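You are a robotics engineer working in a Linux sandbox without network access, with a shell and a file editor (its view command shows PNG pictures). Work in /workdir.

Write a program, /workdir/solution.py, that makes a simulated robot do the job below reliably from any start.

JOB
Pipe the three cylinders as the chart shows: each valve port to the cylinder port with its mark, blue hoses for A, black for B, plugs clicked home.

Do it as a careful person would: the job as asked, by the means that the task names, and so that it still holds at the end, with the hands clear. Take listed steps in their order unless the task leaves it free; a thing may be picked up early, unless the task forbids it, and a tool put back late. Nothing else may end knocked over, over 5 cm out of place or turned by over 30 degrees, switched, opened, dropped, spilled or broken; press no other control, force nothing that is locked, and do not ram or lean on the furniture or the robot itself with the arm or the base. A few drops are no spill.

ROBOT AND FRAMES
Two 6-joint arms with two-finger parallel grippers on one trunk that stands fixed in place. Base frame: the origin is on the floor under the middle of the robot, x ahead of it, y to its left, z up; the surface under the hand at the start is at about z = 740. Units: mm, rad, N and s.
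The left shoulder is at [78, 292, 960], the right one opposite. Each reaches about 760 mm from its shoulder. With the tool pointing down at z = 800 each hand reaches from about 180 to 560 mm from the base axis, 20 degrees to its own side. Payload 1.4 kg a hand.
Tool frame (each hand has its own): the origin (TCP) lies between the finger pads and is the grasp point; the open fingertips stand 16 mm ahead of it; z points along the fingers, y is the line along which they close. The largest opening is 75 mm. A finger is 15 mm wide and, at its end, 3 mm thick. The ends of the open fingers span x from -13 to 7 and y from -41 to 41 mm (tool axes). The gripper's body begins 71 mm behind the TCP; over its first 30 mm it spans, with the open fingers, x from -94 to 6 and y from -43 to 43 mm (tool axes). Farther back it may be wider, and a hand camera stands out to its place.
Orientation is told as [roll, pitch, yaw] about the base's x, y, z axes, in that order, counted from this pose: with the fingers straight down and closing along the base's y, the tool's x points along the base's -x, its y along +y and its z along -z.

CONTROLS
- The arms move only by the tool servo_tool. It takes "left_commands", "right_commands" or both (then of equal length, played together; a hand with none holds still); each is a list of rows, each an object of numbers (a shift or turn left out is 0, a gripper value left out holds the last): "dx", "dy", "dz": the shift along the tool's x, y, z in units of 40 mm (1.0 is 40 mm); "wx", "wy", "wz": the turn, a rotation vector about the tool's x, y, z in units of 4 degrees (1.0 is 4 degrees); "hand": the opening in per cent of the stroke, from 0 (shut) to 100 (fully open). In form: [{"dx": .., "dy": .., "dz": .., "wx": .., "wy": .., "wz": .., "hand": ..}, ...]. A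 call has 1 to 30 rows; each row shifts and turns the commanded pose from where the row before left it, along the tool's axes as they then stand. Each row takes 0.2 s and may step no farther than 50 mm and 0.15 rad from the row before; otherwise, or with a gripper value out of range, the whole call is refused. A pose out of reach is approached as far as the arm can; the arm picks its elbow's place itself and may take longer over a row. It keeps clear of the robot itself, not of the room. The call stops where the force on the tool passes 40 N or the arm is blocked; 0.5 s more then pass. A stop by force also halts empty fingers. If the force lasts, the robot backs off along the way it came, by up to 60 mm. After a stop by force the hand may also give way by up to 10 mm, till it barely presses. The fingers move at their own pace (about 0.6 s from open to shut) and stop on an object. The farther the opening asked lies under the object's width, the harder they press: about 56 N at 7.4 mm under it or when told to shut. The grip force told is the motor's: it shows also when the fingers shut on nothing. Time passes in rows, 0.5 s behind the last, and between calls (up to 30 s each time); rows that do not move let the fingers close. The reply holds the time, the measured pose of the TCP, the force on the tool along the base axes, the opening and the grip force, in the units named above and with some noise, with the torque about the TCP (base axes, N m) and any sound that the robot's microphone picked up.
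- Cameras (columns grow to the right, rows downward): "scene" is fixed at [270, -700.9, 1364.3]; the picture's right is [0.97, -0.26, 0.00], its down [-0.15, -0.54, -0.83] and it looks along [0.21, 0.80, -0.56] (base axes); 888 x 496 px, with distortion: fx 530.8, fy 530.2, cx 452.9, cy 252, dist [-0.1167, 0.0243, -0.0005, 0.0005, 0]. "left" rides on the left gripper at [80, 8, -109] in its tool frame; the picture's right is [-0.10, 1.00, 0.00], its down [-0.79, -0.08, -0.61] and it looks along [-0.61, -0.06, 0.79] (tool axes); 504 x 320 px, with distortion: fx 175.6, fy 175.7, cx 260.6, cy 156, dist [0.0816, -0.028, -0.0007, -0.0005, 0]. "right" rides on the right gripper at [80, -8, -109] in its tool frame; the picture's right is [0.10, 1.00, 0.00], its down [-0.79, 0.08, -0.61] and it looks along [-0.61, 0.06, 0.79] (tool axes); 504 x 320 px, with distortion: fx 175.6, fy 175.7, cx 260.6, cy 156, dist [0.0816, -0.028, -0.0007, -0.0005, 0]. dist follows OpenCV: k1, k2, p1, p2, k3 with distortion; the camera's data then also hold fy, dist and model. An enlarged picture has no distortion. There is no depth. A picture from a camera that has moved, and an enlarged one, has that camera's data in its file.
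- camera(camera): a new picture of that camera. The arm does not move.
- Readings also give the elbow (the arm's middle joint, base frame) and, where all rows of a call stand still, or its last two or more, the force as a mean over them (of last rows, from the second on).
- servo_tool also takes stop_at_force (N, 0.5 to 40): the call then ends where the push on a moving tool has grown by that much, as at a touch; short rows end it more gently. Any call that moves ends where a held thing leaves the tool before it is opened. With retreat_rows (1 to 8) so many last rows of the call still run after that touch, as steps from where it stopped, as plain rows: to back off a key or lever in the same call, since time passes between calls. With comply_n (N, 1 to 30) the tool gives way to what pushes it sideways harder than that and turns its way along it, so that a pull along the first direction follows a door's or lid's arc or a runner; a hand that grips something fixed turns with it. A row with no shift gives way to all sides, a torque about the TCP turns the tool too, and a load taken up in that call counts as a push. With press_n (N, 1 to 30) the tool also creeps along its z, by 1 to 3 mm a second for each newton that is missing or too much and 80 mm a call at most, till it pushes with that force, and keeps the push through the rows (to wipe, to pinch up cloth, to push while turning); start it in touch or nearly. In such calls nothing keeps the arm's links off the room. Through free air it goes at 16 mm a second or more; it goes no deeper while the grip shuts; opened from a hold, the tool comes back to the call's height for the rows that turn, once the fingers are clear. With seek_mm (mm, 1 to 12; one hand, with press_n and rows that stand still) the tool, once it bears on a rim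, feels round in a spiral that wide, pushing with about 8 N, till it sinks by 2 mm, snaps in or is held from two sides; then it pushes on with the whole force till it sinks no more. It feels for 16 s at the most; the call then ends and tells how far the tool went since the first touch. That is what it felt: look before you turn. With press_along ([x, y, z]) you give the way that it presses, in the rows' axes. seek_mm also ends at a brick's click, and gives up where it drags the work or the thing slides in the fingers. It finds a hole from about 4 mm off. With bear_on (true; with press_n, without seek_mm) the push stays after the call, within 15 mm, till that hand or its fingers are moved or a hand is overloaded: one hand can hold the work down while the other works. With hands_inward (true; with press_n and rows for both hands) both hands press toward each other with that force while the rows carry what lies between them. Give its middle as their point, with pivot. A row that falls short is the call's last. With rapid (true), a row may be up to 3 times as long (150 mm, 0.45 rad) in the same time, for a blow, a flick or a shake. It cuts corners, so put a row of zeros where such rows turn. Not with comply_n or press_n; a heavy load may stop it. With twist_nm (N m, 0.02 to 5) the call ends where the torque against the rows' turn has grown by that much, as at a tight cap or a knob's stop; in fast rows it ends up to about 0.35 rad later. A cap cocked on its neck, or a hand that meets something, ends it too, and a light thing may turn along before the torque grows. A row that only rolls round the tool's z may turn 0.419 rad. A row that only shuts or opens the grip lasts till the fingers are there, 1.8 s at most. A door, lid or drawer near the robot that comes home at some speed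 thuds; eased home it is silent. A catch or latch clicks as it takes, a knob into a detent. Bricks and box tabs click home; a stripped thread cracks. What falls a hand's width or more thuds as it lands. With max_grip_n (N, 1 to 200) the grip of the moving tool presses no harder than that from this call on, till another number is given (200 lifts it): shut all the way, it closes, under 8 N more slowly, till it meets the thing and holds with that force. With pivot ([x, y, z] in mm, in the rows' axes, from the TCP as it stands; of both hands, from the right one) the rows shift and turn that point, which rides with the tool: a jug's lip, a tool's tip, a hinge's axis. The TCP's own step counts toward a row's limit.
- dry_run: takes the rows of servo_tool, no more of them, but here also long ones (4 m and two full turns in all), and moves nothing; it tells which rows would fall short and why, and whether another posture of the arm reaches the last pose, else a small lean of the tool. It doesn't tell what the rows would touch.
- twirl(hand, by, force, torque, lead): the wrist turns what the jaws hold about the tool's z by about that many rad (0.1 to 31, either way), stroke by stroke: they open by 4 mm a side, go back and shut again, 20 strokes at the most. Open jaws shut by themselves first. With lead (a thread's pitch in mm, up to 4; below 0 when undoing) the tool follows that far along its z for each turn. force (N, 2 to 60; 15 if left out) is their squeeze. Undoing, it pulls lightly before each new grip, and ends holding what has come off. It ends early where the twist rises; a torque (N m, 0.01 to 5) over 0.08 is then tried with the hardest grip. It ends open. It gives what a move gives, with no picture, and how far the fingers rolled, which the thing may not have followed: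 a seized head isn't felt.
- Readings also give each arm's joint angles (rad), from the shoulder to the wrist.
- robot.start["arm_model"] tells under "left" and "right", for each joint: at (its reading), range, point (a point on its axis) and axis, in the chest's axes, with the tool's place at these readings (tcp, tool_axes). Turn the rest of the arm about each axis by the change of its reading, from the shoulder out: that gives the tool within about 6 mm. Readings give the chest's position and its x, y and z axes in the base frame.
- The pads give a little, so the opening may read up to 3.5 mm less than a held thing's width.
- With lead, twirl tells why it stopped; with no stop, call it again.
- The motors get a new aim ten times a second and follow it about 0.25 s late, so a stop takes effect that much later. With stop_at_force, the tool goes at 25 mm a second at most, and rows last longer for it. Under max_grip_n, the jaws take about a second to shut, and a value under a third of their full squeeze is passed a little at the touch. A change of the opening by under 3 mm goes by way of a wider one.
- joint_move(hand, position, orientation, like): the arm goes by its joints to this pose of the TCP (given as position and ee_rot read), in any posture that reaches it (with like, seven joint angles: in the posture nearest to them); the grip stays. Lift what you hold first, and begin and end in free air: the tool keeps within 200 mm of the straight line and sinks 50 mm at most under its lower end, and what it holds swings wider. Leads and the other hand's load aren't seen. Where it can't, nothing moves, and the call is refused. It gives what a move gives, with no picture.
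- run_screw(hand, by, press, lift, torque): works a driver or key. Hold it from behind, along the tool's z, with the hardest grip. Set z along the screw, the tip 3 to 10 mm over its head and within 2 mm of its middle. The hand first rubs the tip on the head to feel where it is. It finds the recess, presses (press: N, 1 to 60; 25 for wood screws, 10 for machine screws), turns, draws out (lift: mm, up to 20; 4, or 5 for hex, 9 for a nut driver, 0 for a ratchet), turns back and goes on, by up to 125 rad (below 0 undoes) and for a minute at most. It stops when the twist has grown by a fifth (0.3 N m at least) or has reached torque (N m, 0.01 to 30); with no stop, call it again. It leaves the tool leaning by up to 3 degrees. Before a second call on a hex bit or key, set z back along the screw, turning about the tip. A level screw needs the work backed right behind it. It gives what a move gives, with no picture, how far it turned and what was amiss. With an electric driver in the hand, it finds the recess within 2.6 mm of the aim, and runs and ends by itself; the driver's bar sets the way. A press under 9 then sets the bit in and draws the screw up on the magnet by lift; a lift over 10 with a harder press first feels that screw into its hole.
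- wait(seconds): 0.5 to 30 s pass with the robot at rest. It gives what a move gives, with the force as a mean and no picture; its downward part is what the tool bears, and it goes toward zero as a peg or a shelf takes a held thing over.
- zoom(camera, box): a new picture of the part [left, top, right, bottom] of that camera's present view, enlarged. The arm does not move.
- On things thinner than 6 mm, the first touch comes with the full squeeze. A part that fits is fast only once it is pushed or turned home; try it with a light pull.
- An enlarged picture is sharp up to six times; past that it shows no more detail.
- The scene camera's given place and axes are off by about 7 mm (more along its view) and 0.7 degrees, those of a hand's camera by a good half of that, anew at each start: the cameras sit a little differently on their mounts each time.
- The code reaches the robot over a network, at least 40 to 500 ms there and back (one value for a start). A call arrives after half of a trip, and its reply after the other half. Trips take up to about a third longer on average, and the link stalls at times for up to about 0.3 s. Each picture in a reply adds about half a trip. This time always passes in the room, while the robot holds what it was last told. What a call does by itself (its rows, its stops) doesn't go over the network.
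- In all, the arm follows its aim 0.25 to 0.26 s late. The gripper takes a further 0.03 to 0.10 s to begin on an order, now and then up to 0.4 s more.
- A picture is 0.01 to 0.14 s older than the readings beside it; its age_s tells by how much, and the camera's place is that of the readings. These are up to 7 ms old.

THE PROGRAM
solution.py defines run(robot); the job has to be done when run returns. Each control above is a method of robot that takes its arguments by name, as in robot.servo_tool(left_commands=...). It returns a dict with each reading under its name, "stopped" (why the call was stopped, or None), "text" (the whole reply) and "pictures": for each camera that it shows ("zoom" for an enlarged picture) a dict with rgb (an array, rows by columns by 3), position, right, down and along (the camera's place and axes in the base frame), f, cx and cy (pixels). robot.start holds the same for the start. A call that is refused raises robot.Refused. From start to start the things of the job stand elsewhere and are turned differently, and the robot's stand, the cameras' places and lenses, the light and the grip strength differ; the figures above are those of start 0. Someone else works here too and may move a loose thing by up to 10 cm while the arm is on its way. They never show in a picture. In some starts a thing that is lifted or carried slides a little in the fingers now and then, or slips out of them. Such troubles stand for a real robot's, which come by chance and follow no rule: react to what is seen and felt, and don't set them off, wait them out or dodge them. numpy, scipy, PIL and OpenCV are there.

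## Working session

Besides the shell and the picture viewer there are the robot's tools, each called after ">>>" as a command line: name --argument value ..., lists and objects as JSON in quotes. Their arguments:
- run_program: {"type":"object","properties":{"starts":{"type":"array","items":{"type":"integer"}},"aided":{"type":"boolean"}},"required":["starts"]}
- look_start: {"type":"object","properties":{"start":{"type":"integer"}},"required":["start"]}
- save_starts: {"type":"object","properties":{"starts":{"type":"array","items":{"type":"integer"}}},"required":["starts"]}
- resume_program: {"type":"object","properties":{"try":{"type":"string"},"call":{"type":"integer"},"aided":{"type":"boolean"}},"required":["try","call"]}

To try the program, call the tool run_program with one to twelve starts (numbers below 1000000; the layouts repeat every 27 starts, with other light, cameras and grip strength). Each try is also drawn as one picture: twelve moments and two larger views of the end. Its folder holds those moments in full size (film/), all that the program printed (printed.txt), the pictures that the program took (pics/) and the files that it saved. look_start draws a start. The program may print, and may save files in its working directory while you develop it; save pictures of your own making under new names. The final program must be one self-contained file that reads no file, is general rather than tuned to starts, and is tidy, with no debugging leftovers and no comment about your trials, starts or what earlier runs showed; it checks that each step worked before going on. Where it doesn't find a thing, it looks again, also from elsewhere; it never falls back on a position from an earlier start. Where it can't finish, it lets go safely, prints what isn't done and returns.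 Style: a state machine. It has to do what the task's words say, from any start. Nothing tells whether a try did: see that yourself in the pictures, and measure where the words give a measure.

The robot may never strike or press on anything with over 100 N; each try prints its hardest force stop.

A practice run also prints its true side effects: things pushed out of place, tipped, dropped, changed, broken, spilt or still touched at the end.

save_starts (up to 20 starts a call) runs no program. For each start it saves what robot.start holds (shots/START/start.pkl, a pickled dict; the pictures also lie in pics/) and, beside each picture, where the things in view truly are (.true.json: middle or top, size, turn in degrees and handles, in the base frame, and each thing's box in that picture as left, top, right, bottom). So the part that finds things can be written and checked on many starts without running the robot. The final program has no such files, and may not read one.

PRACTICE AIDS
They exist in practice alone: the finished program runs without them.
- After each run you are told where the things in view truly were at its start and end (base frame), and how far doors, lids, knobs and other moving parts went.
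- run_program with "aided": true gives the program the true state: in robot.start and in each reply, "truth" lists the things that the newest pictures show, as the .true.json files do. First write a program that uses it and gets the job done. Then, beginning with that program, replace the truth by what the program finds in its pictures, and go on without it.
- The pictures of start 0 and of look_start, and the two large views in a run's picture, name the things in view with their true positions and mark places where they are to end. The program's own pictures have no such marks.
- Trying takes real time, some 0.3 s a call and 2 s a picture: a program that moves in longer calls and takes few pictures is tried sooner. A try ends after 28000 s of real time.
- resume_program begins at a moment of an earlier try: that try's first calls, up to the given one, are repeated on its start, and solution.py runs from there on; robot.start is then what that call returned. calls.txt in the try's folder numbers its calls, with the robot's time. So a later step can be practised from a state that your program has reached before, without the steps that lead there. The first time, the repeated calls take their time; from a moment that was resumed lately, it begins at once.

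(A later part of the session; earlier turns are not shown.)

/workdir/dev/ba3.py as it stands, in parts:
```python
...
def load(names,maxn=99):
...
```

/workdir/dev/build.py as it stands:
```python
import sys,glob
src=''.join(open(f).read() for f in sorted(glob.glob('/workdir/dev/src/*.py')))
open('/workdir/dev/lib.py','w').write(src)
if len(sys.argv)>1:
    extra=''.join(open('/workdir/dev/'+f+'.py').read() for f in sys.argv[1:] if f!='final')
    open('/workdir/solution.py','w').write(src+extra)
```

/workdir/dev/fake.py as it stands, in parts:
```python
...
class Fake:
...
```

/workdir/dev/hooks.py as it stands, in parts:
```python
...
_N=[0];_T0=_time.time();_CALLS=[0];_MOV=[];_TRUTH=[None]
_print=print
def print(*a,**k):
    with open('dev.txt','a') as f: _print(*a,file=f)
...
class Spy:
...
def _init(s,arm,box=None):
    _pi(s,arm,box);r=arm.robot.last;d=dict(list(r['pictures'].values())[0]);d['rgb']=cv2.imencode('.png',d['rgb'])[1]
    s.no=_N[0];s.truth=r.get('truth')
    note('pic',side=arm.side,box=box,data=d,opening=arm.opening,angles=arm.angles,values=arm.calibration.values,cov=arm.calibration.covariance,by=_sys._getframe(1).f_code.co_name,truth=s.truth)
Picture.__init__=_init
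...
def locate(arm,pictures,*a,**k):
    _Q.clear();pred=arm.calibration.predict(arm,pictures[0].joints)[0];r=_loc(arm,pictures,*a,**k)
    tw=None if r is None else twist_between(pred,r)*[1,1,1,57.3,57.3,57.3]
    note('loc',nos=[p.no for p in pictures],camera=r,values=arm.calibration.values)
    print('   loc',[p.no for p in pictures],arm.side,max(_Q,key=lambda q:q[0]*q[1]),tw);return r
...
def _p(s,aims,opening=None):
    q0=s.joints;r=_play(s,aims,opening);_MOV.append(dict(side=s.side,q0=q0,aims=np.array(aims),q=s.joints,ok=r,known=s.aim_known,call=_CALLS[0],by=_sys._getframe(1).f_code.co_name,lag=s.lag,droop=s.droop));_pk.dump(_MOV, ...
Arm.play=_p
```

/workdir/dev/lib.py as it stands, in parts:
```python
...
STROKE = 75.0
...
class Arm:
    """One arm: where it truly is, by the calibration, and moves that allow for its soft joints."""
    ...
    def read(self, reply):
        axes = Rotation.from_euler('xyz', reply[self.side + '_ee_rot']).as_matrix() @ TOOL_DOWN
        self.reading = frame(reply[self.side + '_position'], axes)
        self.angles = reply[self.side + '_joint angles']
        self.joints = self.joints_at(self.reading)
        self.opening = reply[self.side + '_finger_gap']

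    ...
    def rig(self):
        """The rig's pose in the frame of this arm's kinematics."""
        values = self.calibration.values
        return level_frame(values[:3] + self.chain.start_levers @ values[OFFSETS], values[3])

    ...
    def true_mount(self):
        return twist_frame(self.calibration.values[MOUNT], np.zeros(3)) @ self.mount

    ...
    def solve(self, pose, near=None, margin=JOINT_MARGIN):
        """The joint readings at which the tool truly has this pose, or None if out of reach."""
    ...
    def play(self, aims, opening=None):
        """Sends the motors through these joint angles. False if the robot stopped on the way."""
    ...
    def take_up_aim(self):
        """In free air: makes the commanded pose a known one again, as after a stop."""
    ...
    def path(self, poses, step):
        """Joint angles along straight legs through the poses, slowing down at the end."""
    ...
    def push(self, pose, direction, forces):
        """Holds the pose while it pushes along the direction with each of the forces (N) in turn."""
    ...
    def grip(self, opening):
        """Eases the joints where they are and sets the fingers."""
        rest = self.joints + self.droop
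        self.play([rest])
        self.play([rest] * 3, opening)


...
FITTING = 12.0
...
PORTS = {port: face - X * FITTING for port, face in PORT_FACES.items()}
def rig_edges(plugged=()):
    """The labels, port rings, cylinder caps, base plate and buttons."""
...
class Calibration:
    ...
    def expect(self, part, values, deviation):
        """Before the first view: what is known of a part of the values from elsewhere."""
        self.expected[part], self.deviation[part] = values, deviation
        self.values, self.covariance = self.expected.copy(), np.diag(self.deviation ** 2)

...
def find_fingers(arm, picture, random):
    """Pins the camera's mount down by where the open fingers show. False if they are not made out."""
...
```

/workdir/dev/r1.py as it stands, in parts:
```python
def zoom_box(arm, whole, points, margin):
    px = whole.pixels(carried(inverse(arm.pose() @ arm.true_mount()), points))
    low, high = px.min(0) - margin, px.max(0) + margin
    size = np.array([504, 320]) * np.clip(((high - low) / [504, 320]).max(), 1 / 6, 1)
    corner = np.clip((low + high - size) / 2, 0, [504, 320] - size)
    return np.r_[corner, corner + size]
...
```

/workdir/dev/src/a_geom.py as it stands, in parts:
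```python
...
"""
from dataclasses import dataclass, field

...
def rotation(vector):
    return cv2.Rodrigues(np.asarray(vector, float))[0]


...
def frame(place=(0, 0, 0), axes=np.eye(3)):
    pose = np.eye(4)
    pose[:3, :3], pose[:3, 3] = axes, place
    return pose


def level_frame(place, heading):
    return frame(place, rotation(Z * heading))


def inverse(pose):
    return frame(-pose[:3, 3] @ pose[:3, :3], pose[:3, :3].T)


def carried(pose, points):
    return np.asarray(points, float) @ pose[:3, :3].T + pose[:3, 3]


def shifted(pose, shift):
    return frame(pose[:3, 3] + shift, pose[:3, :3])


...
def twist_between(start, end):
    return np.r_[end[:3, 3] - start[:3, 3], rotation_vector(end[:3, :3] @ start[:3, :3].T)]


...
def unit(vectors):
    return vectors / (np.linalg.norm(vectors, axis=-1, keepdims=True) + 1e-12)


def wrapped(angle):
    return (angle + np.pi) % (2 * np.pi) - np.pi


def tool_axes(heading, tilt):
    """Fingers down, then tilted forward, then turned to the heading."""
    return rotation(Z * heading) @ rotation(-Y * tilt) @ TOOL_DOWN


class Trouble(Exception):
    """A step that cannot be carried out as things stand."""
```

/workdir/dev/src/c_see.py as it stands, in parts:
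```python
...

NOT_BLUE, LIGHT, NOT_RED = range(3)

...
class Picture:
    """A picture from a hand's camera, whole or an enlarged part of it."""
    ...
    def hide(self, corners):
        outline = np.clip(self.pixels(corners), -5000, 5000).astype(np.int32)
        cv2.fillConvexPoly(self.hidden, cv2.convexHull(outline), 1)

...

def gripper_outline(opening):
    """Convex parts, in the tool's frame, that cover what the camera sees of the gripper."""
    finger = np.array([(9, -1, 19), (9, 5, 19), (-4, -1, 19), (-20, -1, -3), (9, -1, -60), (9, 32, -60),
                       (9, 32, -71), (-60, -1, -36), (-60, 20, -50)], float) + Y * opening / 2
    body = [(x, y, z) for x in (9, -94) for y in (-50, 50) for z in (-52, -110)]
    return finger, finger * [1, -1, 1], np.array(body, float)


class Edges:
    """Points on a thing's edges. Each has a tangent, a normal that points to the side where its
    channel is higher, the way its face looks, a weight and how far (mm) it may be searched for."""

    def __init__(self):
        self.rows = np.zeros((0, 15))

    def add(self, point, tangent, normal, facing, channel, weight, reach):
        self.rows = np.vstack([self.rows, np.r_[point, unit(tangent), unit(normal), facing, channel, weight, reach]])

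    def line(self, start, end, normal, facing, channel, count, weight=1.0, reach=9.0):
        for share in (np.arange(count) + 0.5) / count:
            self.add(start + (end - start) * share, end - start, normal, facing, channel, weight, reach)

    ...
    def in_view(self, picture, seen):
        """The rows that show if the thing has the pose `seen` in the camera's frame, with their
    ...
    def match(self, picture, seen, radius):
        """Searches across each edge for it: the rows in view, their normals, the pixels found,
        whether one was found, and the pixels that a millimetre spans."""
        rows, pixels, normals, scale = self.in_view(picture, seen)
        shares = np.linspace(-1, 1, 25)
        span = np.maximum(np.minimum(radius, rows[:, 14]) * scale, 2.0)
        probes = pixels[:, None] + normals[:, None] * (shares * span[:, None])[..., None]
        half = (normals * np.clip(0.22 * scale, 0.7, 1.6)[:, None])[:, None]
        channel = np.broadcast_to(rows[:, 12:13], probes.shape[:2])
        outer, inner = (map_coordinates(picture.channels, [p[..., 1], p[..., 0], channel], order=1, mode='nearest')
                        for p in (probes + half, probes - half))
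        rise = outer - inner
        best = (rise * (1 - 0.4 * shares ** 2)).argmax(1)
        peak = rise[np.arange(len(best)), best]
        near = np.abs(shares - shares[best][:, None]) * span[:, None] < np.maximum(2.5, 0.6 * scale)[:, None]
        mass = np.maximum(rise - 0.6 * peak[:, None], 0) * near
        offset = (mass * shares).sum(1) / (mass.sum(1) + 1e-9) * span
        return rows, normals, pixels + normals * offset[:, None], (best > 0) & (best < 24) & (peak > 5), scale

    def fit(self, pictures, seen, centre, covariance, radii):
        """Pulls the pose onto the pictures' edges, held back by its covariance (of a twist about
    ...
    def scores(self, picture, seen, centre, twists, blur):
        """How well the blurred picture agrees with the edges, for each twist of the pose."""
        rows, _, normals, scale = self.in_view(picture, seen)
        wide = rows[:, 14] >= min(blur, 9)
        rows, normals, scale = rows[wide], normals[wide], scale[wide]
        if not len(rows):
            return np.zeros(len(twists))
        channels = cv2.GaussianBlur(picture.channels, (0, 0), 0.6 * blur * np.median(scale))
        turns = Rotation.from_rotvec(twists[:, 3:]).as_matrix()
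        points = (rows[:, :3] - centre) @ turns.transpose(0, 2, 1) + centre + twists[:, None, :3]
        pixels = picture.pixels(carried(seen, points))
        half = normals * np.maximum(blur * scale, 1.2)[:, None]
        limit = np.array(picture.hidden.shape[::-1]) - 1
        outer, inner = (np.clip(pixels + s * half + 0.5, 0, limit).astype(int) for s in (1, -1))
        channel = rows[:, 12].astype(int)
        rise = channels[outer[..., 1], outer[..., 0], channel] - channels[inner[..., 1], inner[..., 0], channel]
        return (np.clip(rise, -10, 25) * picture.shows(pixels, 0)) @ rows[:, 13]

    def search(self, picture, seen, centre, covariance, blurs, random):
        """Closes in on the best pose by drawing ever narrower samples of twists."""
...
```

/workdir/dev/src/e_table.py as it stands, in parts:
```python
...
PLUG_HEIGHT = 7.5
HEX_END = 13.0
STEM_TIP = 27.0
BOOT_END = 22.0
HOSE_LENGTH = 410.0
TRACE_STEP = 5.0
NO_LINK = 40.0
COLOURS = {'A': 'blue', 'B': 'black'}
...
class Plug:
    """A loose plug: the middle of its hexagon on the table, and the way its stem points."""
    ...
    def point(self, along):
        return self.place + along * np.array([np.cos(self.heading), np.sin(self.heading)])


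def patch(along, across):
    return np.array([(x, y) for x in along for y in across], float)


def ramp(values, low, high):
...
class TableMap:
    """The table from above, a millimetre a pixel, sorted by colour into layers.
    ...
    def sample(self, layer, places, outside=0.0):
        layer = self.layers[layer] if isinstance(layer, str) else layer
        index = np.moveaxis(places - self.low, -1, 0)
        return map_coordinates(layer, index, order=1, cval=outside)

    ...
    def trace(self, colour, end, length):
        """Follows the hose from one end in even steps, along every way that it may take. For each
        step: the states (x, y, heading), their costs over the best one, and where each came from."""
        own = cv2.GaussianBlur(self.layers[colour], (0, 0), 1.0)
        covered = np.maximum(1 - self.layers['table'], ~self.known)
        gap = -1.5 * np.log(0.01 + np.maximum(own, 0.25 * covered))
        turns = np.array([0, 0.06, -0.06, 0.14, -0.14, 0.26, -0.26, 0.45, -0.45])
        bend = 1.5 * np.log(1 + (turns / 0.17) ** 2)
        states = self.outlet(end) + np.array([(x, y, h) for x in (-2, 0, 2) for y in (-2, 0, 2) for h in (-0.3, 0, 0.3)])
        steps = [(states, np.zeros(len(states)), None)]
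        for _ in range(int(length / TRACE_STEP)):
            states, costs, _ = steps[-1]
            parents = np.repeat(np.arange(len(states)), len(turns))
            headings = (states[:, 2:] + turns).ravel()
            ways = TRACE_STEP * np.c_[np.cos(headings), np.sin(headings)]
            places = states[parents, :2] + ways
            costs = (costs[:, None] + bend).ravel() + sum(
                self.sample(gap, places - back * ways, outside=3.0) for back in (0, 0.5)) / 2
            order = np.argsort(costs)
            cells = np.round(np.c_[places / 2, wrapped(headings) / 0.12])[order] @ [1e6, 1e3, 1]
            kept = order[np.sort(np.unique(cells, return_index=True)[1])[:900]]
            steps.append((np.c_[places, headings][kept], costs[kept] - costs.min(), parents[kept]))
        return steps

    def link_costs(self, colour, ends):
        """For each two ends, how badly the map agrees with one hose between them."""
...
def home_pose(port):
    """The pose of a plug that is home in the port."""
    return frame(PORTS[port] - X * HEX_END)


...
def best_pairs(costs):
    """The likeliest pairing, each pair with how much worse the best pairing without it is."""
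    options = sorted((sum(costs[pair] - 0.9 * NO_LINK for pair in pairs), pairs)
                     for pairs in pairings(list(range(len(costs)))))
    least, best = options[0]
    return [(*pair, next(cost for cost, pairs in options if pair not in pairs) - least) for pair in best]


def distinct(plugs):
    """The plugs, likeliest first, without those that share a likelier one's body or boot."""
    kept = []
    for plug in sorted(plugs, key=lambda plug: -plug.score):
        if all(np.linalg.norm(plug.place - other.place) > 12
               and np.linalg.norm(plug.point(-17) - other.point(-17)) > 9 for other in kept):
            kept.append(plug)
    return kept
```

View /workdir/v/a.png

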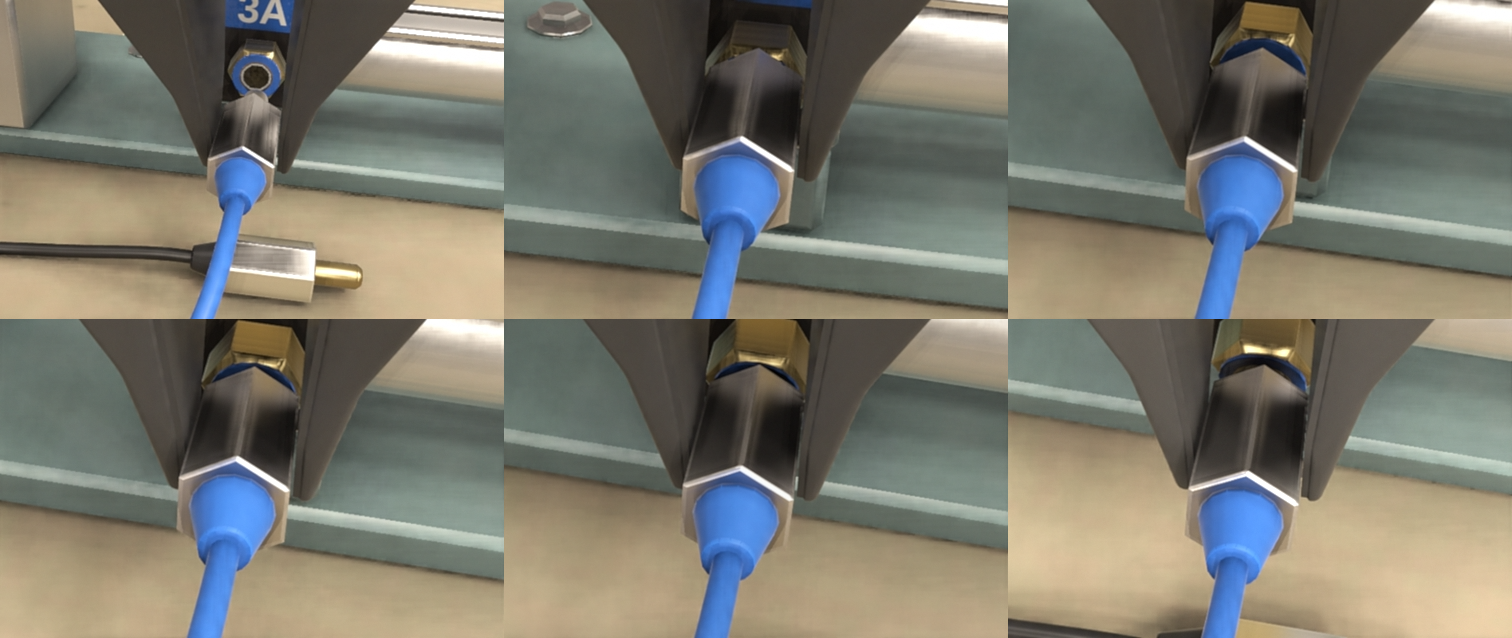

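```bash
cd /workdir/dev; python3 - <<'E'
s=open('src/c_see.py').read()
s=s.replace("NOT_BLUE, LIGHT, NOT_RED = range(3)","NOT_BLUE, LIGHT, NOT_RED, ANY_CHANGE = range(4)")
a=s.index("        channel = np.broadcast_to(rows[:, 12:13]");b=s.index("        best = (rise * (1")
s=s[:a]+"        rise = rises(picture.channels, probes, half, rows[:, 12:13])\n"+s[b:]
a=s.index("        limit = np.array(picture.hidden.shape[::-1]) - 1");b=s.index("        return (np.clip(rise, -10, 25)")
s=s[:a]+"        rise = rises(channels, pixels, half, rows[None, :, 12])\n"+s[b:]
s=s.replace('''class Edges:
''','''def rises(channels, pixels, half, which):
    """How much the chosen channel rises from half a step before each pixel to half a step behind it."""
    outer, inner = (cv2.remap(channels, (pixels + side * half).astype(np.float32), None, cv2.INTER_LINEAR,
                              borderMode=cv2.BORDER_REPLICATE) for side in (1, -1))
    change = np.dstack([outer - inner, 0.7 * np.linalg.norm(outer - inner, axis=-1)])
    return np.take_along_axis(change, which.astype(int)[..., None], -1)[..., 0]


class Edges:
''')
s=s.replace("""        rows, pixels, normals, scale = self.in_view(picture, seen)
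        shares""","""        rows, pixels, normals, scale = self.in_view(picture, seen)
        if not len(rows):
            return rows, normals, pixels, np.zeros(0, bool), scale
        shares""")
s=s.replace('''def gripper_outline(''','''def zoom_box(arm, point, times):
    """The part of the hand camera's view, round a point of the rig's frame, to enlarge so many times."""
    whole = arm.robot.start['pictures'][arm.side]
    size = np.array(whole['rgb'].shape[1::-1])
    local = carried(inverse(arm.camera()), point)
    pixel = local[:2] / max(local[2], 1.0) * whole['f'] + [whole['cx'], whole['cy']]
    corner = np.clip(pixel - size / times / 2, 0, size - size / times)
    return np.r_[corner, corner + size / times]


def gripper_outline(''')
open('src/c_see.py','w').write(s)

s=open('src/e_table.py').read()
a=s.index("def distinct(")
s=s[:a]+'''def distinct(plugs):
    """The plugs, likeliest first, without those that mostly lie within a likelier one."""
    kept = []
    for plug in sorted(plugs, key=lambda plug: -plug.score):
        spine = np.array([plug.point(along) for along in np.linspace(-BOOT_END, HEX_END, 8)])
        if all((other.distances(spine) < 10.5).mean() < 0.5 for other in kept):
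            kept.append(plug)
    return kept


def plug_edges(colour):
    """A plug as seen from behind and above, with a corner of its hexagon up."""
    edges, channel = Edges(), NOT_BLUE if colour == 'blue' else LIGHT
    for side in (Y, -Y):
        edges.line(-21 * X + 4.3 * side, -14 * X + 6.3 * side, side, -X, channel, 8, reach=4.0)
        top, shoulder, hip = 8.66 * Z, 7.5 * side + 4.33 * Z, 7.5 * side - 4.33 * Z
        slope = unit(top + shoulder)
        edges.line(top - HEX_END * X, shoulder - HEX_END * X, -slope, -X, LIGHT, 8)
        edges.line(top + HEX_END * X, shoulder + HEX_END * X, slope, -X, ANY_CHANGE, 8, 0.7, reach=3.0)
        edges.line(shoulder - HEX_END * X, hip - HEX_END * X, side, -X, ANY_CHANGE, 5, 0.5, reach=2.0)
    return edges


'''
s=s.replace("""        return self.place + along * np.array([np.cos(self.heading), np.sin(self.heading)])
""","""        return self.place + along * np.array([np.cos(self.heading), np.sin(self.heading)])

    def distances(self, places):
        \"\"\"How far the places are from the plug's axis, between its boot and its stem.\"\"\"
        local = (places - self.place) @ self.pose()[:2, :2]
        return np.hypot(local[:, 0] - np.clip(local[:, 0], -BOOT_END, STEM_TIP - 6), local[:, 1])
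""")
s=s.replace("HOSE_LENGTH = 410.0","HOSE_LENGTH = 413.0")
s=s.replace("""            kept = order[np.sort(np.unique(cells, return_index=True)[1])[:900]]
""","""            kept = order[np.sort(np.unique(cells, return_index=True)[1])[:900]]
            kept = kept[costs[kept] < costs.min() + NO_LINK]
""")
open('src/e_table.py','w').write(s)
E
cat > src/f_plan.py <<'E'
# ---------------------------------------------------------------- room to move, grasps and plans

TILT = np.radians(30)
FINGERTIP_DROP = 14.3
BEHIND_MIDDLE = 6.0
HOVER = 90.0
HOSE_REACH = 385.0
RIG_BOXES = [((0, -439, 0), (104, 439, 11)), ((0, -115, 0), (60, 115, 76)), ((20, -115, 0), (60, 115, 96)),
             ((0, 186, 0), (34, 440, 76)), ((0, -440, 0), (34, -186, 76)), ((50, -130, 0), (84, 130, 154))]
GRASP_ANGLES = [(0, 0), (12, 0), (24, 0), (0, 12), (12, 12), (-12, 12), (0, 22), (12, 22), (-12, 22), (24, 12)]


def grid(*axes):
    return np.stack(np.meshgrid(*axes), -1).reshape(-1, len(axes))


@lru_cache
def gripper_points(opening):
    """Points on the fingers, the body and the camera, in the tool's frame."""
    depths = np.linspace(-13, 71, 11)
    fronts = np.interp(depths, (-16, 4, 20, 33, 41, 46), (-2, -18, -33, -52, -74, -93))
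    widths = opening / 2 + np.interp(depths, (-14, 14, 30, 50, 70), (2, 7, 12, 20, 25))
    fingers = [grid(np.linspace(front, 7, 6), (-width, width), [-depth])
               for depth, front, width in zip(depths, fronts, widths)]
    return np.vstack([*fingers, grid(np.linspace(-94, 6, 8), np.linspace(-43, 43, 6), (-71, -101)),
                      grid(np.linspace(60, 105, 4), np.linspace(-30, 30, 5), (-100, -135))])


class Room:
    """What the gripper has to keep clear of: the rig, the plugs in it and the robot's own foot."""

    def __init__(self, plugged):
        sticking_out = [(mouth - [BOOT_END + HEX_END if port in plugged else 0, 9, 9], mouth + [FITTING, 9, 9])
                        for port, mouth in PORTS.items()]
        self.low, self.high = np.array(RIG_BOXES + sticking_out, float).transpose(1, 0, 2)

    def clearance(self, arm, pose, opening):
        points = carried(pose, gripper_points(round(opening)))
        outside = np.maximum(np.maximum(self.low - points[:, None], points[:, None] - self.high), 0)
        return min(np.sqrt((outside ** 2).sum(-1).min()), carried(arm.rig(), points)[:, 0].min() - 100)

    def admits(self, arm, poses, opening, margin=3.5):
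        """Whether the gripper has room in all these poses, and the arm reaches the first and the last."""
        return (all(self.clearance(arm, pose, opening) > margin for pose in poses)
                and all(arm.solve(pose) is not None for pose in (poses[0], poses[-1])))


@dataclass(eq=False)
class Grasp:
    """A way to take a plug from the table: the tool swung off the plug's heading and leant sideways."""
    arm: Arm
    plug: Plug
    swing: float = 0.0
    lean: float = 0.0
    cost: float = 0.0

    def opening(self):
        return 27 + 24 * abs(np.sin(self.swing)) - 8 * abs(self.lean)

    def rise(self, opening):
        """How far the TCP stands over the plug's axis when the lower fingertip touches the table."""
        return FINGERTIP_DROP + ((opening / 2 + 2) * abs(np.sin(self.lean)) - PLUG_HEIGHT) / np.cos(self.lean)

    def pose(self, height=0.0):
        axes = rotation(Z * (self.plug.heading + self.swing)) @ rotation(X * self.lean)
        place = self.plug.pose()[:3, 3] + axes @ [-BEHIND_MIDDLE, 0, self.rise(self.opening()) + height]
        return frame(place, axes @ tool_axes(0, TILT))

    def held(self):
        """The plug's pose in the tool's frame, once the fingers have lined it up."""
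        plug = level_frame((BEHIND_MIDDLE, 0, -self.rise(16)), 0 if self.forward() else np.pi)
        return frame(axes=tool_axes(0, TILT).T) @ plug

    def forward(self):
        return np.cos(self.swing) > 0

    def fits(self, room):
        return room.admits(self.arm, [self.pose(height) for height in (0, 20, 40, 65, HOVER)], self.opening())


def insertion(arm, port, held, room):
    """The plug's pose at home in the port, rolled as the arm needs it; None if the arm can't get there."""
    for roll in np.radians([0, -12, 12, -24, 24]):
        home = home_pose(port) @ frame(axes=rotation(X * roll))
        if room.admits(arm, [shifted(home, -X * gap) @ inverse(held) for gap in (-2, 20, 45)], 26, margin=1.0):
            return home
    return None


def other_port(port):
    return 'cylinder' if port[0] == 'valve' else 'valve', port[1]


def open_ports(plugged):
    """The ports that may come next. A begun hose is finished first; the hoses of the upper
    cylinder come last, as they hang in front of the valve block."""
    left = [port for port in PORTS if port not in plugged]
    lower = [port for port in left if port[1][0] != '2']
    begun = [port for port in lower if other_port(port) in plugged]
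    return begun or lower or [port for port in left if port[0] == 'valve'] or left


@dataclass
class Move:
    """A plug to take, and either the port to put it into or the spot to lay it down on first."""
    grasp: Grasp
    port: tuple
    spot: Plug = None
    cost: float = 0.0


class Planner:
    """Chooses the next move from one look at the table."""

    def __init__(self, arms, plugged, table, plugs, misses):
        self.arms, self.plugged, self.table, self.plugs, self.misses = arms, plugged, table, plugs, misses
        self.room, self.known_grasps = Room(plugged), {}
        self.hoses = np.maximum(table.layers['blue'], table.layers['black'])
        self.inserters = {port: [arm for arm in arms if insertion(
            arm, port, Grasp(arm, None).held(), self.room) is not None] for port in PORTS if port not in plugged}

    def clutter(self, plug, along, across):
        """From 0 to 1: how much of other hoses and plugs lies on this patch round the plug."""
        places = plug.place + patch(along, across) @ plug.pose()[:2, :2].T
        taken = self.table.sample(self.hoses, places, outside=1.0)
        for other in self.plugs:
            if np.linalg.norm(other.place - plug.place) > 5:
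                taken = np.maximum(taken, other.distances(places) < 8)
        return np.sort(taken)[-4:].mean()

    def grasp(self, plug, arm, backward=False):
        """The arm's best way to take the plug, or None."""
        if (plug, arm, backward) not in self.known_grasps:
            options = [Grasp(arm, plug, side * swing + np.pi * backward, side * lean, 5 * abs(swing) + 10 * lean)
                       for swing, lean in np.radians(GRASP_ANGLES) for side in (1, -1)]
            crowding = 8 * self.clutter(plug, np.arange(-10, 9, 3), (-16, -14, -12, 12, 14, 16))
            for option in options:
                option.cost += crowding + sum(
                    3 + 4 * (miss.arm is arm and (miss.swing, miss.lean) == (option.swing, option.lean))
                    for miss in self.misses if np.linalg.norm(miss.plug.place - plug.place) < 15)
            options.sort(key=lambda option: option.cost)
            self.known_grasps[plug, arm, backward] = next((o for o in options if o.fits(self.room)), None)
        return self.known_grasps[plug, arm, backward]

    def direct(self, plug, port):
        """The best grasp that takes the plug straight to the port, or None."""
        grasps = [self.grasp(plug, arm) for arm in self.inserters[port]]
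        return min(filter(None, grasps), key=lambda grasp: grasp.cost, default=None)

    def handover(self, plug, port):
        """A move that lays the plug down where an arm can take it on to the port, or None."""
        grasps = [self.grasp(plug, arm, backward) for backward in (False, True) for arm in self.arms]
        anchor = home_pose(other_port(port))[:2, 3] if other_port(port) in self.plugged else None
        options = []
        for x, y in grid((-110, -135, -160, -185), np.arange(-300, 301, 30)):
            place = np.array([x, y], float)
            if np.linalg.norm(place - plug.place) > 30 and (anchor is None or np.linalg.norm(place - anchor) < HOSE_REACH):
                for heading in np.radians([0, -35, 35, -70, 70, -100, 100]):
                    spot = Plug(plug.colour, place, heading)
                    detour = np.linalg.norm(place - plug.place) + abs(y - PORTS[port][1])
                    options.append((12 * self.clutter(spot, np.arange(-25, 31, 4), np.arange(-22, 23, 4))
                                    + detour / 100 + abs(heading), spot))
        for cost, spot in sorted(options, key=lambda option: option[0])[:250]:
            if any(Grasp(arm, spot).fits(self.room) for arm in self.inserters[port]):
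                for grasp in sorted(filter(None, grasps), key=lambda grasp: grasp.cost + 5 * (not grasp.forward())):
                    if Grasp(grasp.arm, spot, 0 if grasp.forward() else np.pi).fits(self.room):
                        return Move(grasp, port, spot, 10 + grasp.cost)
        return None

    def outlook(self, plug, partner, port):
        """What it costs beyond the grasp to begin this hose with this plug at this port."""
        here, there = PORTS[port][:2], PORTS[other_port(port)][:2]
        crossed = (plug.place[1] - partner.place[1]) * (here[1] - there[1]) < 0
        cost = crossed * abs(here[1] - there[1]) / 15 + np.linalg.norm(here - plug.place) / 150
        cost -= max(plug.place[0], partner.place[0]) / 12
        cost += 4 * sum(other is not plug and other.place[0] > -85 and abs(other.place[1] - here[1]) < 110
                        for other in self.plugs)
        way = partner.place - (here - [60, 0])
        if np.linalg.norm(way) > HOSE_LENGTH:
            partner = Plug(plug.colour, here - [60, 0] + HOSE_LENGTH * unit(way), np.arctan2(way[1], way[0]))
        grasp = self.direct(partner, other_port(port))
        return cost + (8 if grasp is None else grasp.cost / 2)

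    def choose(self, links):
        """The cheapest move, given which ends belong to one hose; None if there is none."""
        wishes = []
        for port in open_ports(self.plugged):
            for end, partner in links + [link[::-1] for link in links]:
                if isinstance(end, Plug) and end.colour == COLOURS[port[1][1]]:
                    if partner == other_port(port):
                        wishes.append((0.0, end, port))
                    elif isinstance(partner, Plug) and other_port(port) not in self.plugged:
                        wishes.append((self.outlook(end, partner, port), end, port))
        best, handovers = None, 0
        for cost, plug, port in sorted(wishes, key=lambda wish: wish[0] + 10 * (self.direct(*wish[1:]) is None)):
            grasp, move = self.direct(plug, port), None
            if grasp is not None:
                move = Move(grasp, port, cost=grasp.cost)
            elif handovers < 3 and (best is None or cost + 10 < best.cost):
                move, handovers = self.handover(plug, port), handovers + 1
            if move is not None and (best is None or cost + move.cost < best.cost):
                best = replace(move, cost=cost + move.cost)
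        return best


E
sed -i 's/^from dataclasses import dataclass, field/from dataclasses import dataclass, replace\nfrom functools import lru_cache/' src/a_geom.py
cat > src/g_job.py <<'E'
# ---------------------------------------------------------------- the job

STEM = STEM_TIP - HEX_END
STAND_OFF = STEM + 25
SURE_LINK = 8.0
MAX_TROUBLES = 40
SURVEY_TILES = ((0, 0, 176, 112), (164, 0, 340, 112), (328, 0, 504, 112), (50, 80, 256, 211), (248, 80, 454, 211))
SURVEY_PLACES = ((-225, 20, 275), (-205, 200, 245), (-205, -200, 245), (-170, 90, 200), (-170, -90, 200))
CALIBRATION_VIEWS = (((-90, 280, 150), 0, 30, (0, 272, 50)), ((-130, 300, 160), 55, 25, (0, 344, 50)),
                     ((-150, 80, 170), -65, 30, (0, 0, 60)), ((-60, 50, 130), 0, 30, (0, 50, 60)))
AIM_OFFSETS = ((0, 0.6), (0, 2.5), (0, -2), (2.2, 0.6), (-2.2, 0.6), (0, 4.5))


def same_end(one, other):
    if isinstance(one, Plug) and isinstance(other, Plug):
        return np.linalg.norm(one.place - other.place) < 12 and abs(wrapped(one.heading - other.heading)) < 0.5
    return one == other


def name(port):
    return ' '.join(port)


class Piping:
    """A state machine: each state does one step, checks it and returns the next state."""

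    def __init__(self, robot):
        self.robot, self.random = robot, np.random.default_rng(0)
        self.arms = [Arm(robot, side) for side in ('right', 'left')]
        self.arm = self.arms[1]
        self.plugged, self.links, self.misses, self.tables = set(), [], [], []
        self.move, self.held, self.home, self.tries = None, None, None, 0

    def run(self):
        state, troubles = self.calibrate, 0
        while state is not None:
            try:
                state = state()
            except (Trouble, self.robot.Refused) as trouble:
                print(f'{state.__name__}: {trouble}')
                troubles += 1
                state = self.recover if troubles < MAX_TROUBLES else None
        self.finish()

    # ---- moves

    def anchored(self, pose):
        """The pose, drawn in as far as a held plug's hose needs if its other end is plugged."""
        if self.held is None or other_port(self.move.port) not in self.plugged:
            return pose
        way = carried(pose @ self.held, -X * BOOT_END) - carried(home_pose(other_port(self.move.port)), -X * BOOT_END)
        return shifted(pose, -unit(way) * max(np.linalg.norm(way) - HOSE_REACH, 0))

    def travel(self, goal, opening=None):
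        """Takes the working arm to the goal, by way of higher places if the straight way is not clear."""
        arm, room = self.arm, Room(self.plugged)
        arm.take_up_aim()
        start, width = arm.pose(), max(arm.opening, opening or 0)
        margin = min(15, room.clearance(arm, start, width), room.clearance(arm, goal, width)) - 2
        first, last = (self.anchored(frame((min(pose[0, 3], -120), pose[1, 3], max(pose[2, 3], 150)), pose[:3, :3]))
                       for pose in (start, goal))
        for detour in ([], [last], [first], [first, last], [shifted(start, 50 * Z), shifted(goal, 50 * Z)]):
            if all(arm.solve(pose) is not None for pose in detour):
                passed = [arm.pose(joints) for joints in arm.path([*detour, goal], 15)]
                if all(room.clearance(arm, pose, width) > margin
                       and pose[2, 3] > min(start[2, 3], goal[2, 3]) - 15 for pose in passed):
                    if arm.move(*detour, goal, opening=opening) and np.linalg.norm((arm.pose() - goal)[:3, 3]) < 15:
                        return
                    raise Trouble(f'the {arm.side} arm was stopped on its way')
        raise Trouble(f'the {arm.side} arm has no clear way')

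    def park(self):
        arm = self.arm
        self.travel(inverse(arm.rig()) @ frame((240, arm.sign * 420, 990), tool_axes(0, 0.25)), STROKE)

    def switch_to(self, arm):
        if arm is not self.arm:
            self.park()
            self.arm = arm

    def look_at_rig(self, pose, point):
        self.travel(pose, STROKE)
        pictures = [Picture(self.arm), Picture(self.arm, zoom_box(self.arm, point, 3))]
        return locate(self.arm, pictures, rig_edges(self.plugged), self.random) is not None

    # ---- states

    def calibrate(self):
        """Each arm finds its own fingers, then the rig, and looks at it from several sides."""
        for arm, other in (self.arms, self.arms[::-1]):
            if len(arm.calibration.views) >= 3:
                continue
            self.switch_to(arm)
            if not arm.calibration.views:
                find_fingers(arm, Picture(arm), self.random)
                if other.calibration.views:
                    arm.calibration.expect(slice(0, 4), other.calibration.values[:4], [10, 10, 6, 0.02])
            mirror = np.array([1, arm.sign, 1])
            poses = [frame(mirror * place, tool_axes(0, 0.4)) for place in (
                (-110, 90, 230), (-150, 60, 220), (-120, 200, 220), (-130, -40, 230), (-70, 130, 230))]
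            if not any(arm.solve(pose) is not None and self.look_at_rig(pose, [0, pose[1, 3], 60]) for pose in poses):
                raise Trouble('the rig is not in sight')
            for place, heading, tilt, point in CALIBRATION_VIEWS:
                pose = frame(mirror * place, tool_axes(np.radians(heading * arm.sign), np.radians(tilt)))
                if arm.solve(pose) is not None:
                    self.look_at_rig(pose, mirror * point)
            if len(arm.calibration.views) < 3:
                raise Trouble('the rig was made out in too few views')
        return self.survey

    def survey(self):
        """Maps the table, from another place each time, until there is a move to make."""
        if len(self.plugged) == len(PORTS):
            return self.inspect
        if len(self.tables) == len(SURVEY_PLACES):
            raise Trouble('no plug can be taken')
        place = np.array(SURVEY_PLACES[len(self.tables)]) * [1, self.arm.sign, 1]
        for arm, tilt in ((arm, tilt) for arm in sorted(self.arms, key=lambda arm: arm is not self.arm)
                          for tilt in (0.12, 0.2, 0.3)):
            pose = frame(place, tool_axes(0.1 * arm.sign, tilt))
            if arm.solve(pose) is not None and (abs(place[1]) < 50 or arm.sign * place[1] > 0):
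                break
        else:
            raise Trouble('no arm reaches the place to look from')
        self.switch_to(arm)
        self.travel(pose, STROKE)
        pictures = [Picture(arm)] + [Picture(arm, box) for box in SURVEY_TILES]
        locate(arm, pictures, rig_edges(self.plugged), self.random)
        table = TableMap([(picture, arm.camera()) for picture in pictures[::-1]], (-330, -560), (20, 560))
        self.tables.append((table, table.plugs('blue', self.random) + table.plugs('black', self.random)))
        return self.plan

    def plan(self):
        """Works out which ends belong together and chooses the next move."""
        plugs = [plug for plug in distinct(sum((found for _, found in self.tables), [])) if plug.score > 0.5]
        links = []
        for letter, colour in COLOURS.items():
            done = [port for port in self.plugged if port[1][1] == letter]
            ends = [plug for plug in plugs if plug.colour == colour][:8 - len(done)]
            ends += [port for port in done if other_port(port) not in done]
            if len(done) < 6 and len(ends) > 1:
                costs = np.min([table.link_costs(colour, ends) for table, _ in self.tables], axis=0)
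                for one, other, margin in self.links:
                    known = np.outer([same_end(one, end) for end in ends], [same_end(other, end) for end in ends])
                    costs = costs - (known | known.T) * min(margin, 15)
                links += [(ends[i], ends[j], margin) for i, j, margin in best_pairs(costs)]
        sure = [(one, other) for one, other, margin in links
                if margin > SURE_LINK or isinstance(one, Plug) and isinstance(other, Plug)]
        self.move = Planner(self.arms, self.plugged, self.tables[0][0], plugs, self.misses).choose(sure)
        if self.move is None:
            return self.survey
        self.links, self.tables = links, []
        return self.pick

    def pick(self):
        """Looks at the plug from close by, takes it and lifts it."""
        grasp = self.move.grasp
        arm, opening = grasp.arm, grasp.opening()
        self.misses.append(grasp)
        self.switch_to(arm)
        self.travel(grasp.pose(HOVER), opening)
        picture = Picture(arm, zoom_box(arm, grasp.plug.pose()[:3, 3], 2.8))
        table = TableMap([(picture, arm.camera())], grasp.plug.place - 70, grasp.plug.place + 70)
        seen = [plug for plug in distinct(table.plugs(grasp.plug.colour, self.random))
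                if plug.score > 0.45 and same_end(plug, grasp.plug)]
        if not seen:
            raise Trouble('the plug is not where it was seen')
        grasp = replace(grasp, plug=seen[0])
        self.steer(grasp.pose(22), np.zeros(3), 1.2, step=20)
        arm.move(grasp.pose(-3), step=9, learn=False)
        arm.play([arm.solve(grasp.pose(-5), arm.joints, 0.0) + arm.droop] * 4, 0)
        if not 14.5 < arm.opening < 18.2:
            raise Trouble(f'the fingers shut to {arm.opening:.0f} mm, not on the plug alone')
        self.held, self.tries = grasp.held(), 0
        arm.move(self.anchored(grasp.pose(HOVER)), step=20)
        self.check_grip()
        return self.align if self.move.spot is None else self.lay_down

    def check_grip(self):
        if self.arm.opening < 13:
            self.held = None
            raise Trouble('the plug slipped from the fingers')

    def steer(self, goal, point, tolerance, step):
        """Moves until a point of the tool is on the line along which it has to go on."""
        for _ in range(4):
            if not self.arm.move(goal, step=step):
                raise Trouble(f'the {self.arm.side} arm was stopped')
            miss = carried(self.arm.pose(), point) - carried(goal, point)
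            if np.linalg.norm(miss * ([0.3, 1, 1] if self.held is not None else [1, 1, 0.3])) < tolerance:
                break

    def lay_down(self):
        """Lays the held plug on the chosen spot, to be taken anew."""
        spot = Grasp(self.arm, self.move.spot, 0 if self.move.grasp.forward() else np.pi)
        self.travel(spot.pose(HOVER))
        self.arm.move(spot.pose(2), step=18, learn=False)
        self.let_go(spot.pose(HOVER))
        self.relink(self.move.spot)
        return self.survey

    def let_go(self, retreat):
        self.arm.grip(26)
        self.held = None
        self.arm.move(retreat, step=18, learn=False)

    def relink(self, end):
        """Notes where the plug that was taken is now."""
        taken = self.move.grasp.plug
        self.links = [(*(end if one is taken else one for one in link[:2]), link[2]) for link in self.links]

    def align(self):
        """Brings the plug before its port, and sees exactly how both lie."""
        arm, port = self.arm, self.move.port
        home = insertion(arm, port, self.held, Room(self.plugged))
        if home is None:
            raise Trouble(f'the plug sits too badly in the fingers for {name(port)}')
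        stand_off = shifted(home, -X * STAND_OFF) @ inverse(self.held)
        if self.tries == 0:
            self.travel(self.anchored(shifted(stand_off, [-35, 0, 35])))
        arm.move(stand_off, step=15)
        self.check_grip()
        close = Picture(arm, zoom_box(arm, carried(arm.pose() @ self.held, 5 * X), 5.5))
        self.held = find_held(arm, close, self.held, self.move.grasp.plug.colour, self.random)
        pictures = [Picture(arm), Picture(arm, zoom_box(arm, PORTS[port], 2.2)), close]
        for picture in pictures:
            picture.hide(carried(inverse(arm.true_mount()) @ self.held, grid((-45, 16), (-10, 10), (-10, 10))))
        camera = locate(arm, pictures, rig_edges(self.plugged), self.random)
        self.home = home if camera is None else arm.camera() @ inverse(camera) @ home
        return self.enter

    def tool_at(self, depth):
        """The tool's pose with the stem so deep in the port."""
        return self.home @ frame(X * (depth - STEM)) @ inverse(self.held)

    def depth(self):
        return carried(inverse(self.home) @ self.arm.pose() @ self.held, X * STEM)[0]

    def enter(self):
        """Slides the stem into the bore; where it meets the rim instead, backs off and aims anew."""
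        arm = self.arm
        self.home = shifted(self.home, [0, *AIM_OFFSETS[self.tries]])
        self.steer(self.tool_at(-5), carried(self.held, X * STEM_TIP), 0.7, step=7)
        arm.move(self.tool_at(9), step=3.5, learn=False)
        arm.push(self.tool_at(12), X, (2, 4, 6, 6))
        if self.depth() > 5.5:
            return self.press
        return self.back_out

    def back_out(self):
        self.arm.move(self.tool_at(-20), step=7, learn=False)
        self.arm.take_up_aim()
        self.tries += 1
        if self.tries == len(AIM_OFFSETS):
            raise Trouble(f'the plug does not go into {name(self.move.port)}')
        return self.align

    def press(self):
        """Pushes the plug home and tries it with a light pull."""
        arm, port = self.arm, self.move.port
        for force in (24, 30):
            arm.push(self.tool_at(STEM + 2), X, [*np.arange(8, force + 1, 2), force])
            arm.push(arm.pose(), X, (8, 2))
            arm.push(arm.pose(), X, (-2, -4, -6, -6))
            if self.depth() > 10:
                arm.push(self.tool_at(STEM), X, (3, 6))
                self.let_go(shifted(arm.pose(), [-12, 0, 60]))
                self.plugged.add(port)
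                self.relink(port)
                self.misses = []
                return self.confirm
            if self.depth() < 3:
                break
        return self.back_out

    def confirm(self):
        Picture(self.arm, zoom_box(self.arm, PORTS[self.move.port] - 10 * X, 5))
        return self.survey

    def inspect(self):
        return None

    def recover(self):
        """Frees the hand, a held plug being laid on the table first, and starts over from a fresh look."""
        arm = self.arm
        self.tables = []
        if self.held is not None:
            self.move.spot = Plug(self.move.grasp.plug.colour, np.array([-130, arm.pose()[1, 3]]), 0.0)
            return self.lay_down
        if arm.pose()[2, 3] < HOVER:
            self.let_go(shifted(arm.pose(), carried(frame(axes=arm.pose()[:3, :3]), [-np.sin(TILT), 0, -np.cos(TILT)]) * HOVER))
        return self.calibrate

    def finish(self):
        """Takes both hands clear and tells what is left."""
        try:
            self.park()
        except (Trouble, self.robot.Refused) as trouble:
            print(f'finish: {trouble}')
        left = [name(port) for port in PORTS if port not in self.plugged]
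        print('Not done: no plug is home in ' + ', '.join(left) if left else 'All six hoses are piped.')


def run(robot):
    Piping(robot).run()
E
python3 - <<'E'
s=open('/workdir/dev/src/e_table.py').read()
s+='''def find_held(arm, picture, held, colour, random):
    """The pose of the held plug in the tool's frame. Between the fingers it may have slid and pitched."""
    edges, expected = plug_edges(colour), inverse(arm.true_mount()) @ held
    doubt = np.diag(np.r_[2.5, 0.8, 2.0, np.radians([2, 2.5, 1])] ** 2)
    hidden, picture.hidden = picture.hidden, np.zeros_like(picture.hidden)
    starts = [edges.search(picture, expected, np.zeros(3), doubt * wide, (2, 1.5, 1, 0.7, 0.5), random) for wide in (1, 2, 5)]
    fits = [edges.fit([picture], start, np.zeros(3), doubt, (1.5, 1, 0.7)) for start in starts]
    seen, _, count, share = max(fits, key=lambda fit: fit[3])
    picture.hidden = hidden
    return arm.true_mount() @ seen if share > 0.5 else held


'''
open('/workdir/dev/src/e_table.py','w').write(s)
s=open('/workdir/dev/hooks.py').read()
s=s.replace("by=_sys._getframe(1).f_code.co_name,truth=s.truth)","by=_sys._getframe(1).f_code.co_name,truth=s.truth,plugged=set(_J[0].plugged),held=_J[0].held,port=_J[0].move and _J[0].move.port,colour=_J[0].move and _J[0].move.grasp.plug.colour)")
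s=s.replace("_N=[0];","_J=[None];_N=[0];").replace(",lag=s.lag,droop=s.droop));_pk.dump(_MOV,open('moves.pkl','wb'));return r",",lag=s.lag,droop=s.droop));return r")
s+='''
def _fmt(e): return '%s(%.0f,%.0f,%.0f|%.2f)'%(e.colour[:3],*e.place,np.degrees(e.heading),e.score) if isinstance(e,Plug) else e[0][0]+e[1]
def _wrap(n):
    f=getattr(Piping,n)
    def g(s):
        c=_CALLS[0];t=_time.time()
        if n in('pick','align','recover'): print(n,'call',c,'pic',_N[0])
        r=f(s)
        if n=='plan':
            m=s.move
            if m is None: print('PLAN none',len(s.tables),[_fmt(p) for p in distinct(sum((x for _,x in s.tables),[])) if p.score>.4])
            else:
                print('PLAN %.0fs'%(_time.time()-t),m.grasp.arm.side,_fmt(m.grasp.plug),'sw %.0f ln %.0f gc %.1f'%(np.degrees(m.grasp.swing),np.degrees(m.grasp.lean),m.grasp.cost),'->',_fmt(m.port),m.spot and _fmt(m.spot),'c %.0f'%m.cost)
                print('   links',*['%s-%s:%.0f'%(_fmt(a),_fmt(b),k) for a,b,k in s.links])
        if n=='pick': print('   gap',s.arm.opening)
        return r
    g.__name__=n;setattr(Piping,n,g)
for _n in 'calibrate survey plan pick lay_down align enter back_out press confirm inspect recover'.split(): _wrap(_n)
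_push=Arm.push
def _pu(s,pose,d,forces):
    r=_push(s,pose,d,forces);J=_J[0]
    if J.held is not None: print('   push',forces[-1],carried(inverse(J.home)@s.pose()@J.held,X*STEM_TIP)-X*HEX_END,s.robot.last[s.side+'_force'],s.opening)
    return r
Arm.push=_pu
_steer=Piping.steer
def _st(s,goal,point,*a,**k):
    c=_CALLS[0];r=_steer(s,goal,point,*a,**k);print('   steer',_CALLS[0]-c,carried(s.arm.pose(),point)-carried(goal,point));return r
Piping.steer=_st
_fh=find_held
def find_held(arm,picture,held,*a):
    _Q.clear();r=_fh(arm,picture,held,*a);print('   held',picture.no,_Q,twist_between(np.eye(4),inverse(held)@r)*[1,1,1,57.3,57.3,57.3]);return r
def run(robot):
    J=_J[0]=Piping(Spy(robot))
    try: J.run()
    except BaseException:
        import traceback;print(traceback.format_exc());_print(traceback.format_exc()[-600:])
    _pk.dump(_MOV,open('moves.pkl','wb'));print('END calls',_CALLS[0],'real %.0f'%(_time.time()-_T0));_print(len(J.plugged),'plugged')
'''
open('/workdir/dev/hooks.py','w').write(s)
E
python3 build.py hooks; cat > t18.py <<'E'
from fake import *
import time
for n in range(27):
    rb=Fake(start(n));J=Piping(rb)
    T={}
    for f in glob.glob(f'/workdir/shots/{n}/pics/*.true.json'):
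        import json;t=json.load(open(f));t=t if isinstance(t,list) else t['things']
        for x in t:
            if 'plug' in x['name']: T[tuple(x['centre'])]=x
    print(n,len(T));break
E
python3 t18.py
```

```text
0 10
```

```bash
cd /workdir/dev; cat > lim.py <<'E'

_conf=Piping.confirm
def confirm(s):
    r=_conf(s);return None if len(s.plugged)>=3 else r
Piping.confirm=confirm
MAX_TROUBLES=4
E
python3 build.py hooks lim; python3 -c "import ast;ast.parse(open('/workdir/solution.py').read())"
```

```text
(no output)
```

>>> run_program --starts '[0,1]' --aided true

```text
start 0: the program ran to its end; ended at 256 s after 145 calls; force stops 0; side effects: none; picture: runs/017_start0/film.png
truly, at the start (base frame, mm): blue air hose middle [307.0, 34.0, 743.0]; blue hose plug middle [314.0, 262.0, 748.0], turned -2.0 degrees; blue hose plug middle [299.0, -195.0, 748.0], turned 178.0 degrees; black air hose middle [342.0, 159.0, 743.0]; black hose plug middle [354.0, 387.0, 748.0], turned 0.0 degrees; black hose plug middle [287.0, -59.0, 748.0], turned 155.0 degrees; blue air hose middle [361.0, 1.0, 743.0]; blue hose plug middle [374.0, 230.0, 748.0], turned -4.0 degrees; blue hose plug middle [345.0, -227.0, 748.0], turned 176.0 degrees; black air hose middle [420.0, 103.0, 743.0]; black hose plug middle [434.0, 331.0, 748.0], turned -4.0 degrees; black hose plug middle [406.0, -125.0, 748.0], turned 176.0 degrees; blue air hose middle [430.0, -23.0, 743.0]; blue hose plug middle [443.0, 205.0, 748.0], turned -3.0 degrees; blue hose plug middle [417.0, -251.0, 748.0], turned 177.0 degrees; black air hose middle [470.0, 67.0, 743.0]
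truly, at the end (base frame, mm): blue air hose middle [306.0, 34.0, 743.0]; blue hose plug middle [299.0, -195.0, 748.0], turned 178.0 degrees; black air hose middle [342.0, 160.0, 743.0]; black hose plug middle [287.0, -59.0, 748.0], turned 155.0 degrees; blue air hose middle [383.0, 86.0, 754.0]; blue hose plug middle [492.0, 250.0, 790.0], turned -90.0 degrees; blue hose plug middle [342.0, -136.0, 748.0], turned 176.0 degrees; black air hose middle [366.0, 6.0, 748.0]; black hose plug middle [496.0, 145.0, 748.0], turned -55.0 degrees; black hose plug middle [428.0, -160.0, 748.0], turned -127.0 degrees; blue air hose middle [378.0, -76.0, 768.0]; blue hose plug middle [495.0, -7.0, 790.0], turned -90.0 degrees; blue hose plug middle [495.0, -150.0, 790.0], turned -90.0 degrees; black air hose middle [470.0, 67.0, 743.0]; black hose plug middle [469.0, 295.0, 748.0], turned 0.0 degrees; black hose plug middle [470.0, -162.0, 748.0], turned -180.0 degrees
3 plugged

start 1: the program ran to its end; ended at 289 s after 158 calls; force stops 0; side effects: none; picture: runs/017_start1/film.png
truly, at the start (base frame, mm): blue air hose middle [255.0, -138.0, 743.0]; blue hose plug middle [257.0, 90.0, 748.0], turned -1.0 degrees; blue hose plug middle [253.0, -367.0, 748.0], turned 179.0 degrees; black air hose middle [286.0, 19.0, 743.0]; black hose plug middle [274.0, 248.0, 748.0], turned 3.0 degrees; black hose plug middle [298.0, -209.0, 748.0], turned -177.0 degrees; blue air hose middle [346.0, -244.0, 743.0]; blue hose plug middle [336.0, -16.0, 748.0], turned 3.0 degrees; blue hose plug middle [357.0, -472.0, 748.0], turned -177.0 degrees; black air hose middle [369.0, -47.0, 743.0]; black hose plug middle [380.0, 181.0, 748.0], turned -3.0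 degrees; black hose plug middle [359.0, -275.0, 748.0], turned 179.0 degrees; blue air hose middle [438.0, -198.0, 743.0]; blue hose plug middle [440.0, 30.0, 748.0], turned 0.0 degrees; blue hose plug middle [437.0, -427.0, 748.0], turned 180.0 degrees; black air hose middle [421.0, -83.0, 743.0]
truly, at the end (base frame, mm): blue air hose middle [255.0, -138.0, 743.0]; blue hose plug middle [257.0, 90.0, 748.0], turned -1.0 degrees; blue hose plug middle [253.0, -367.0, 748.0], turned 179.0 degrees; black air hose middle [286.0, 19.0, 743.0]; black hose plug middle [274.0, 248.0, 748.0], turned 3.0 degrees; black hose plug middle [293.0, -209.0, 748.0], turned 177.0 degrees; blue air hose middle [335.0, -253.0, 764.0]; blue hose plug middle [445.0, -157.0, 790.0], turned -89.0 degrees; blue hose plug middle [446.0, -300.0, 790.0], turned -90.0 degrees; black air hose middle [369.0, -47.0, 743.0]; black hose plug middle [380.0, 181.0, 748.0], turned -3.0 degrees; black hose plug middle [359.0, -275.0, 748.0], turned 179.0 degrees; blue air hose middle [435.0, -202.0, 743.0]; blue hose plug middle [440.0, 26.0, 748.0], turned 0.0 degrees; blue hose plug middle [440.0, -430.0, 748.0], turned -173.0 degrees; black air hose middle [421.0, -83.0, 743.0]
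2 plugged
```

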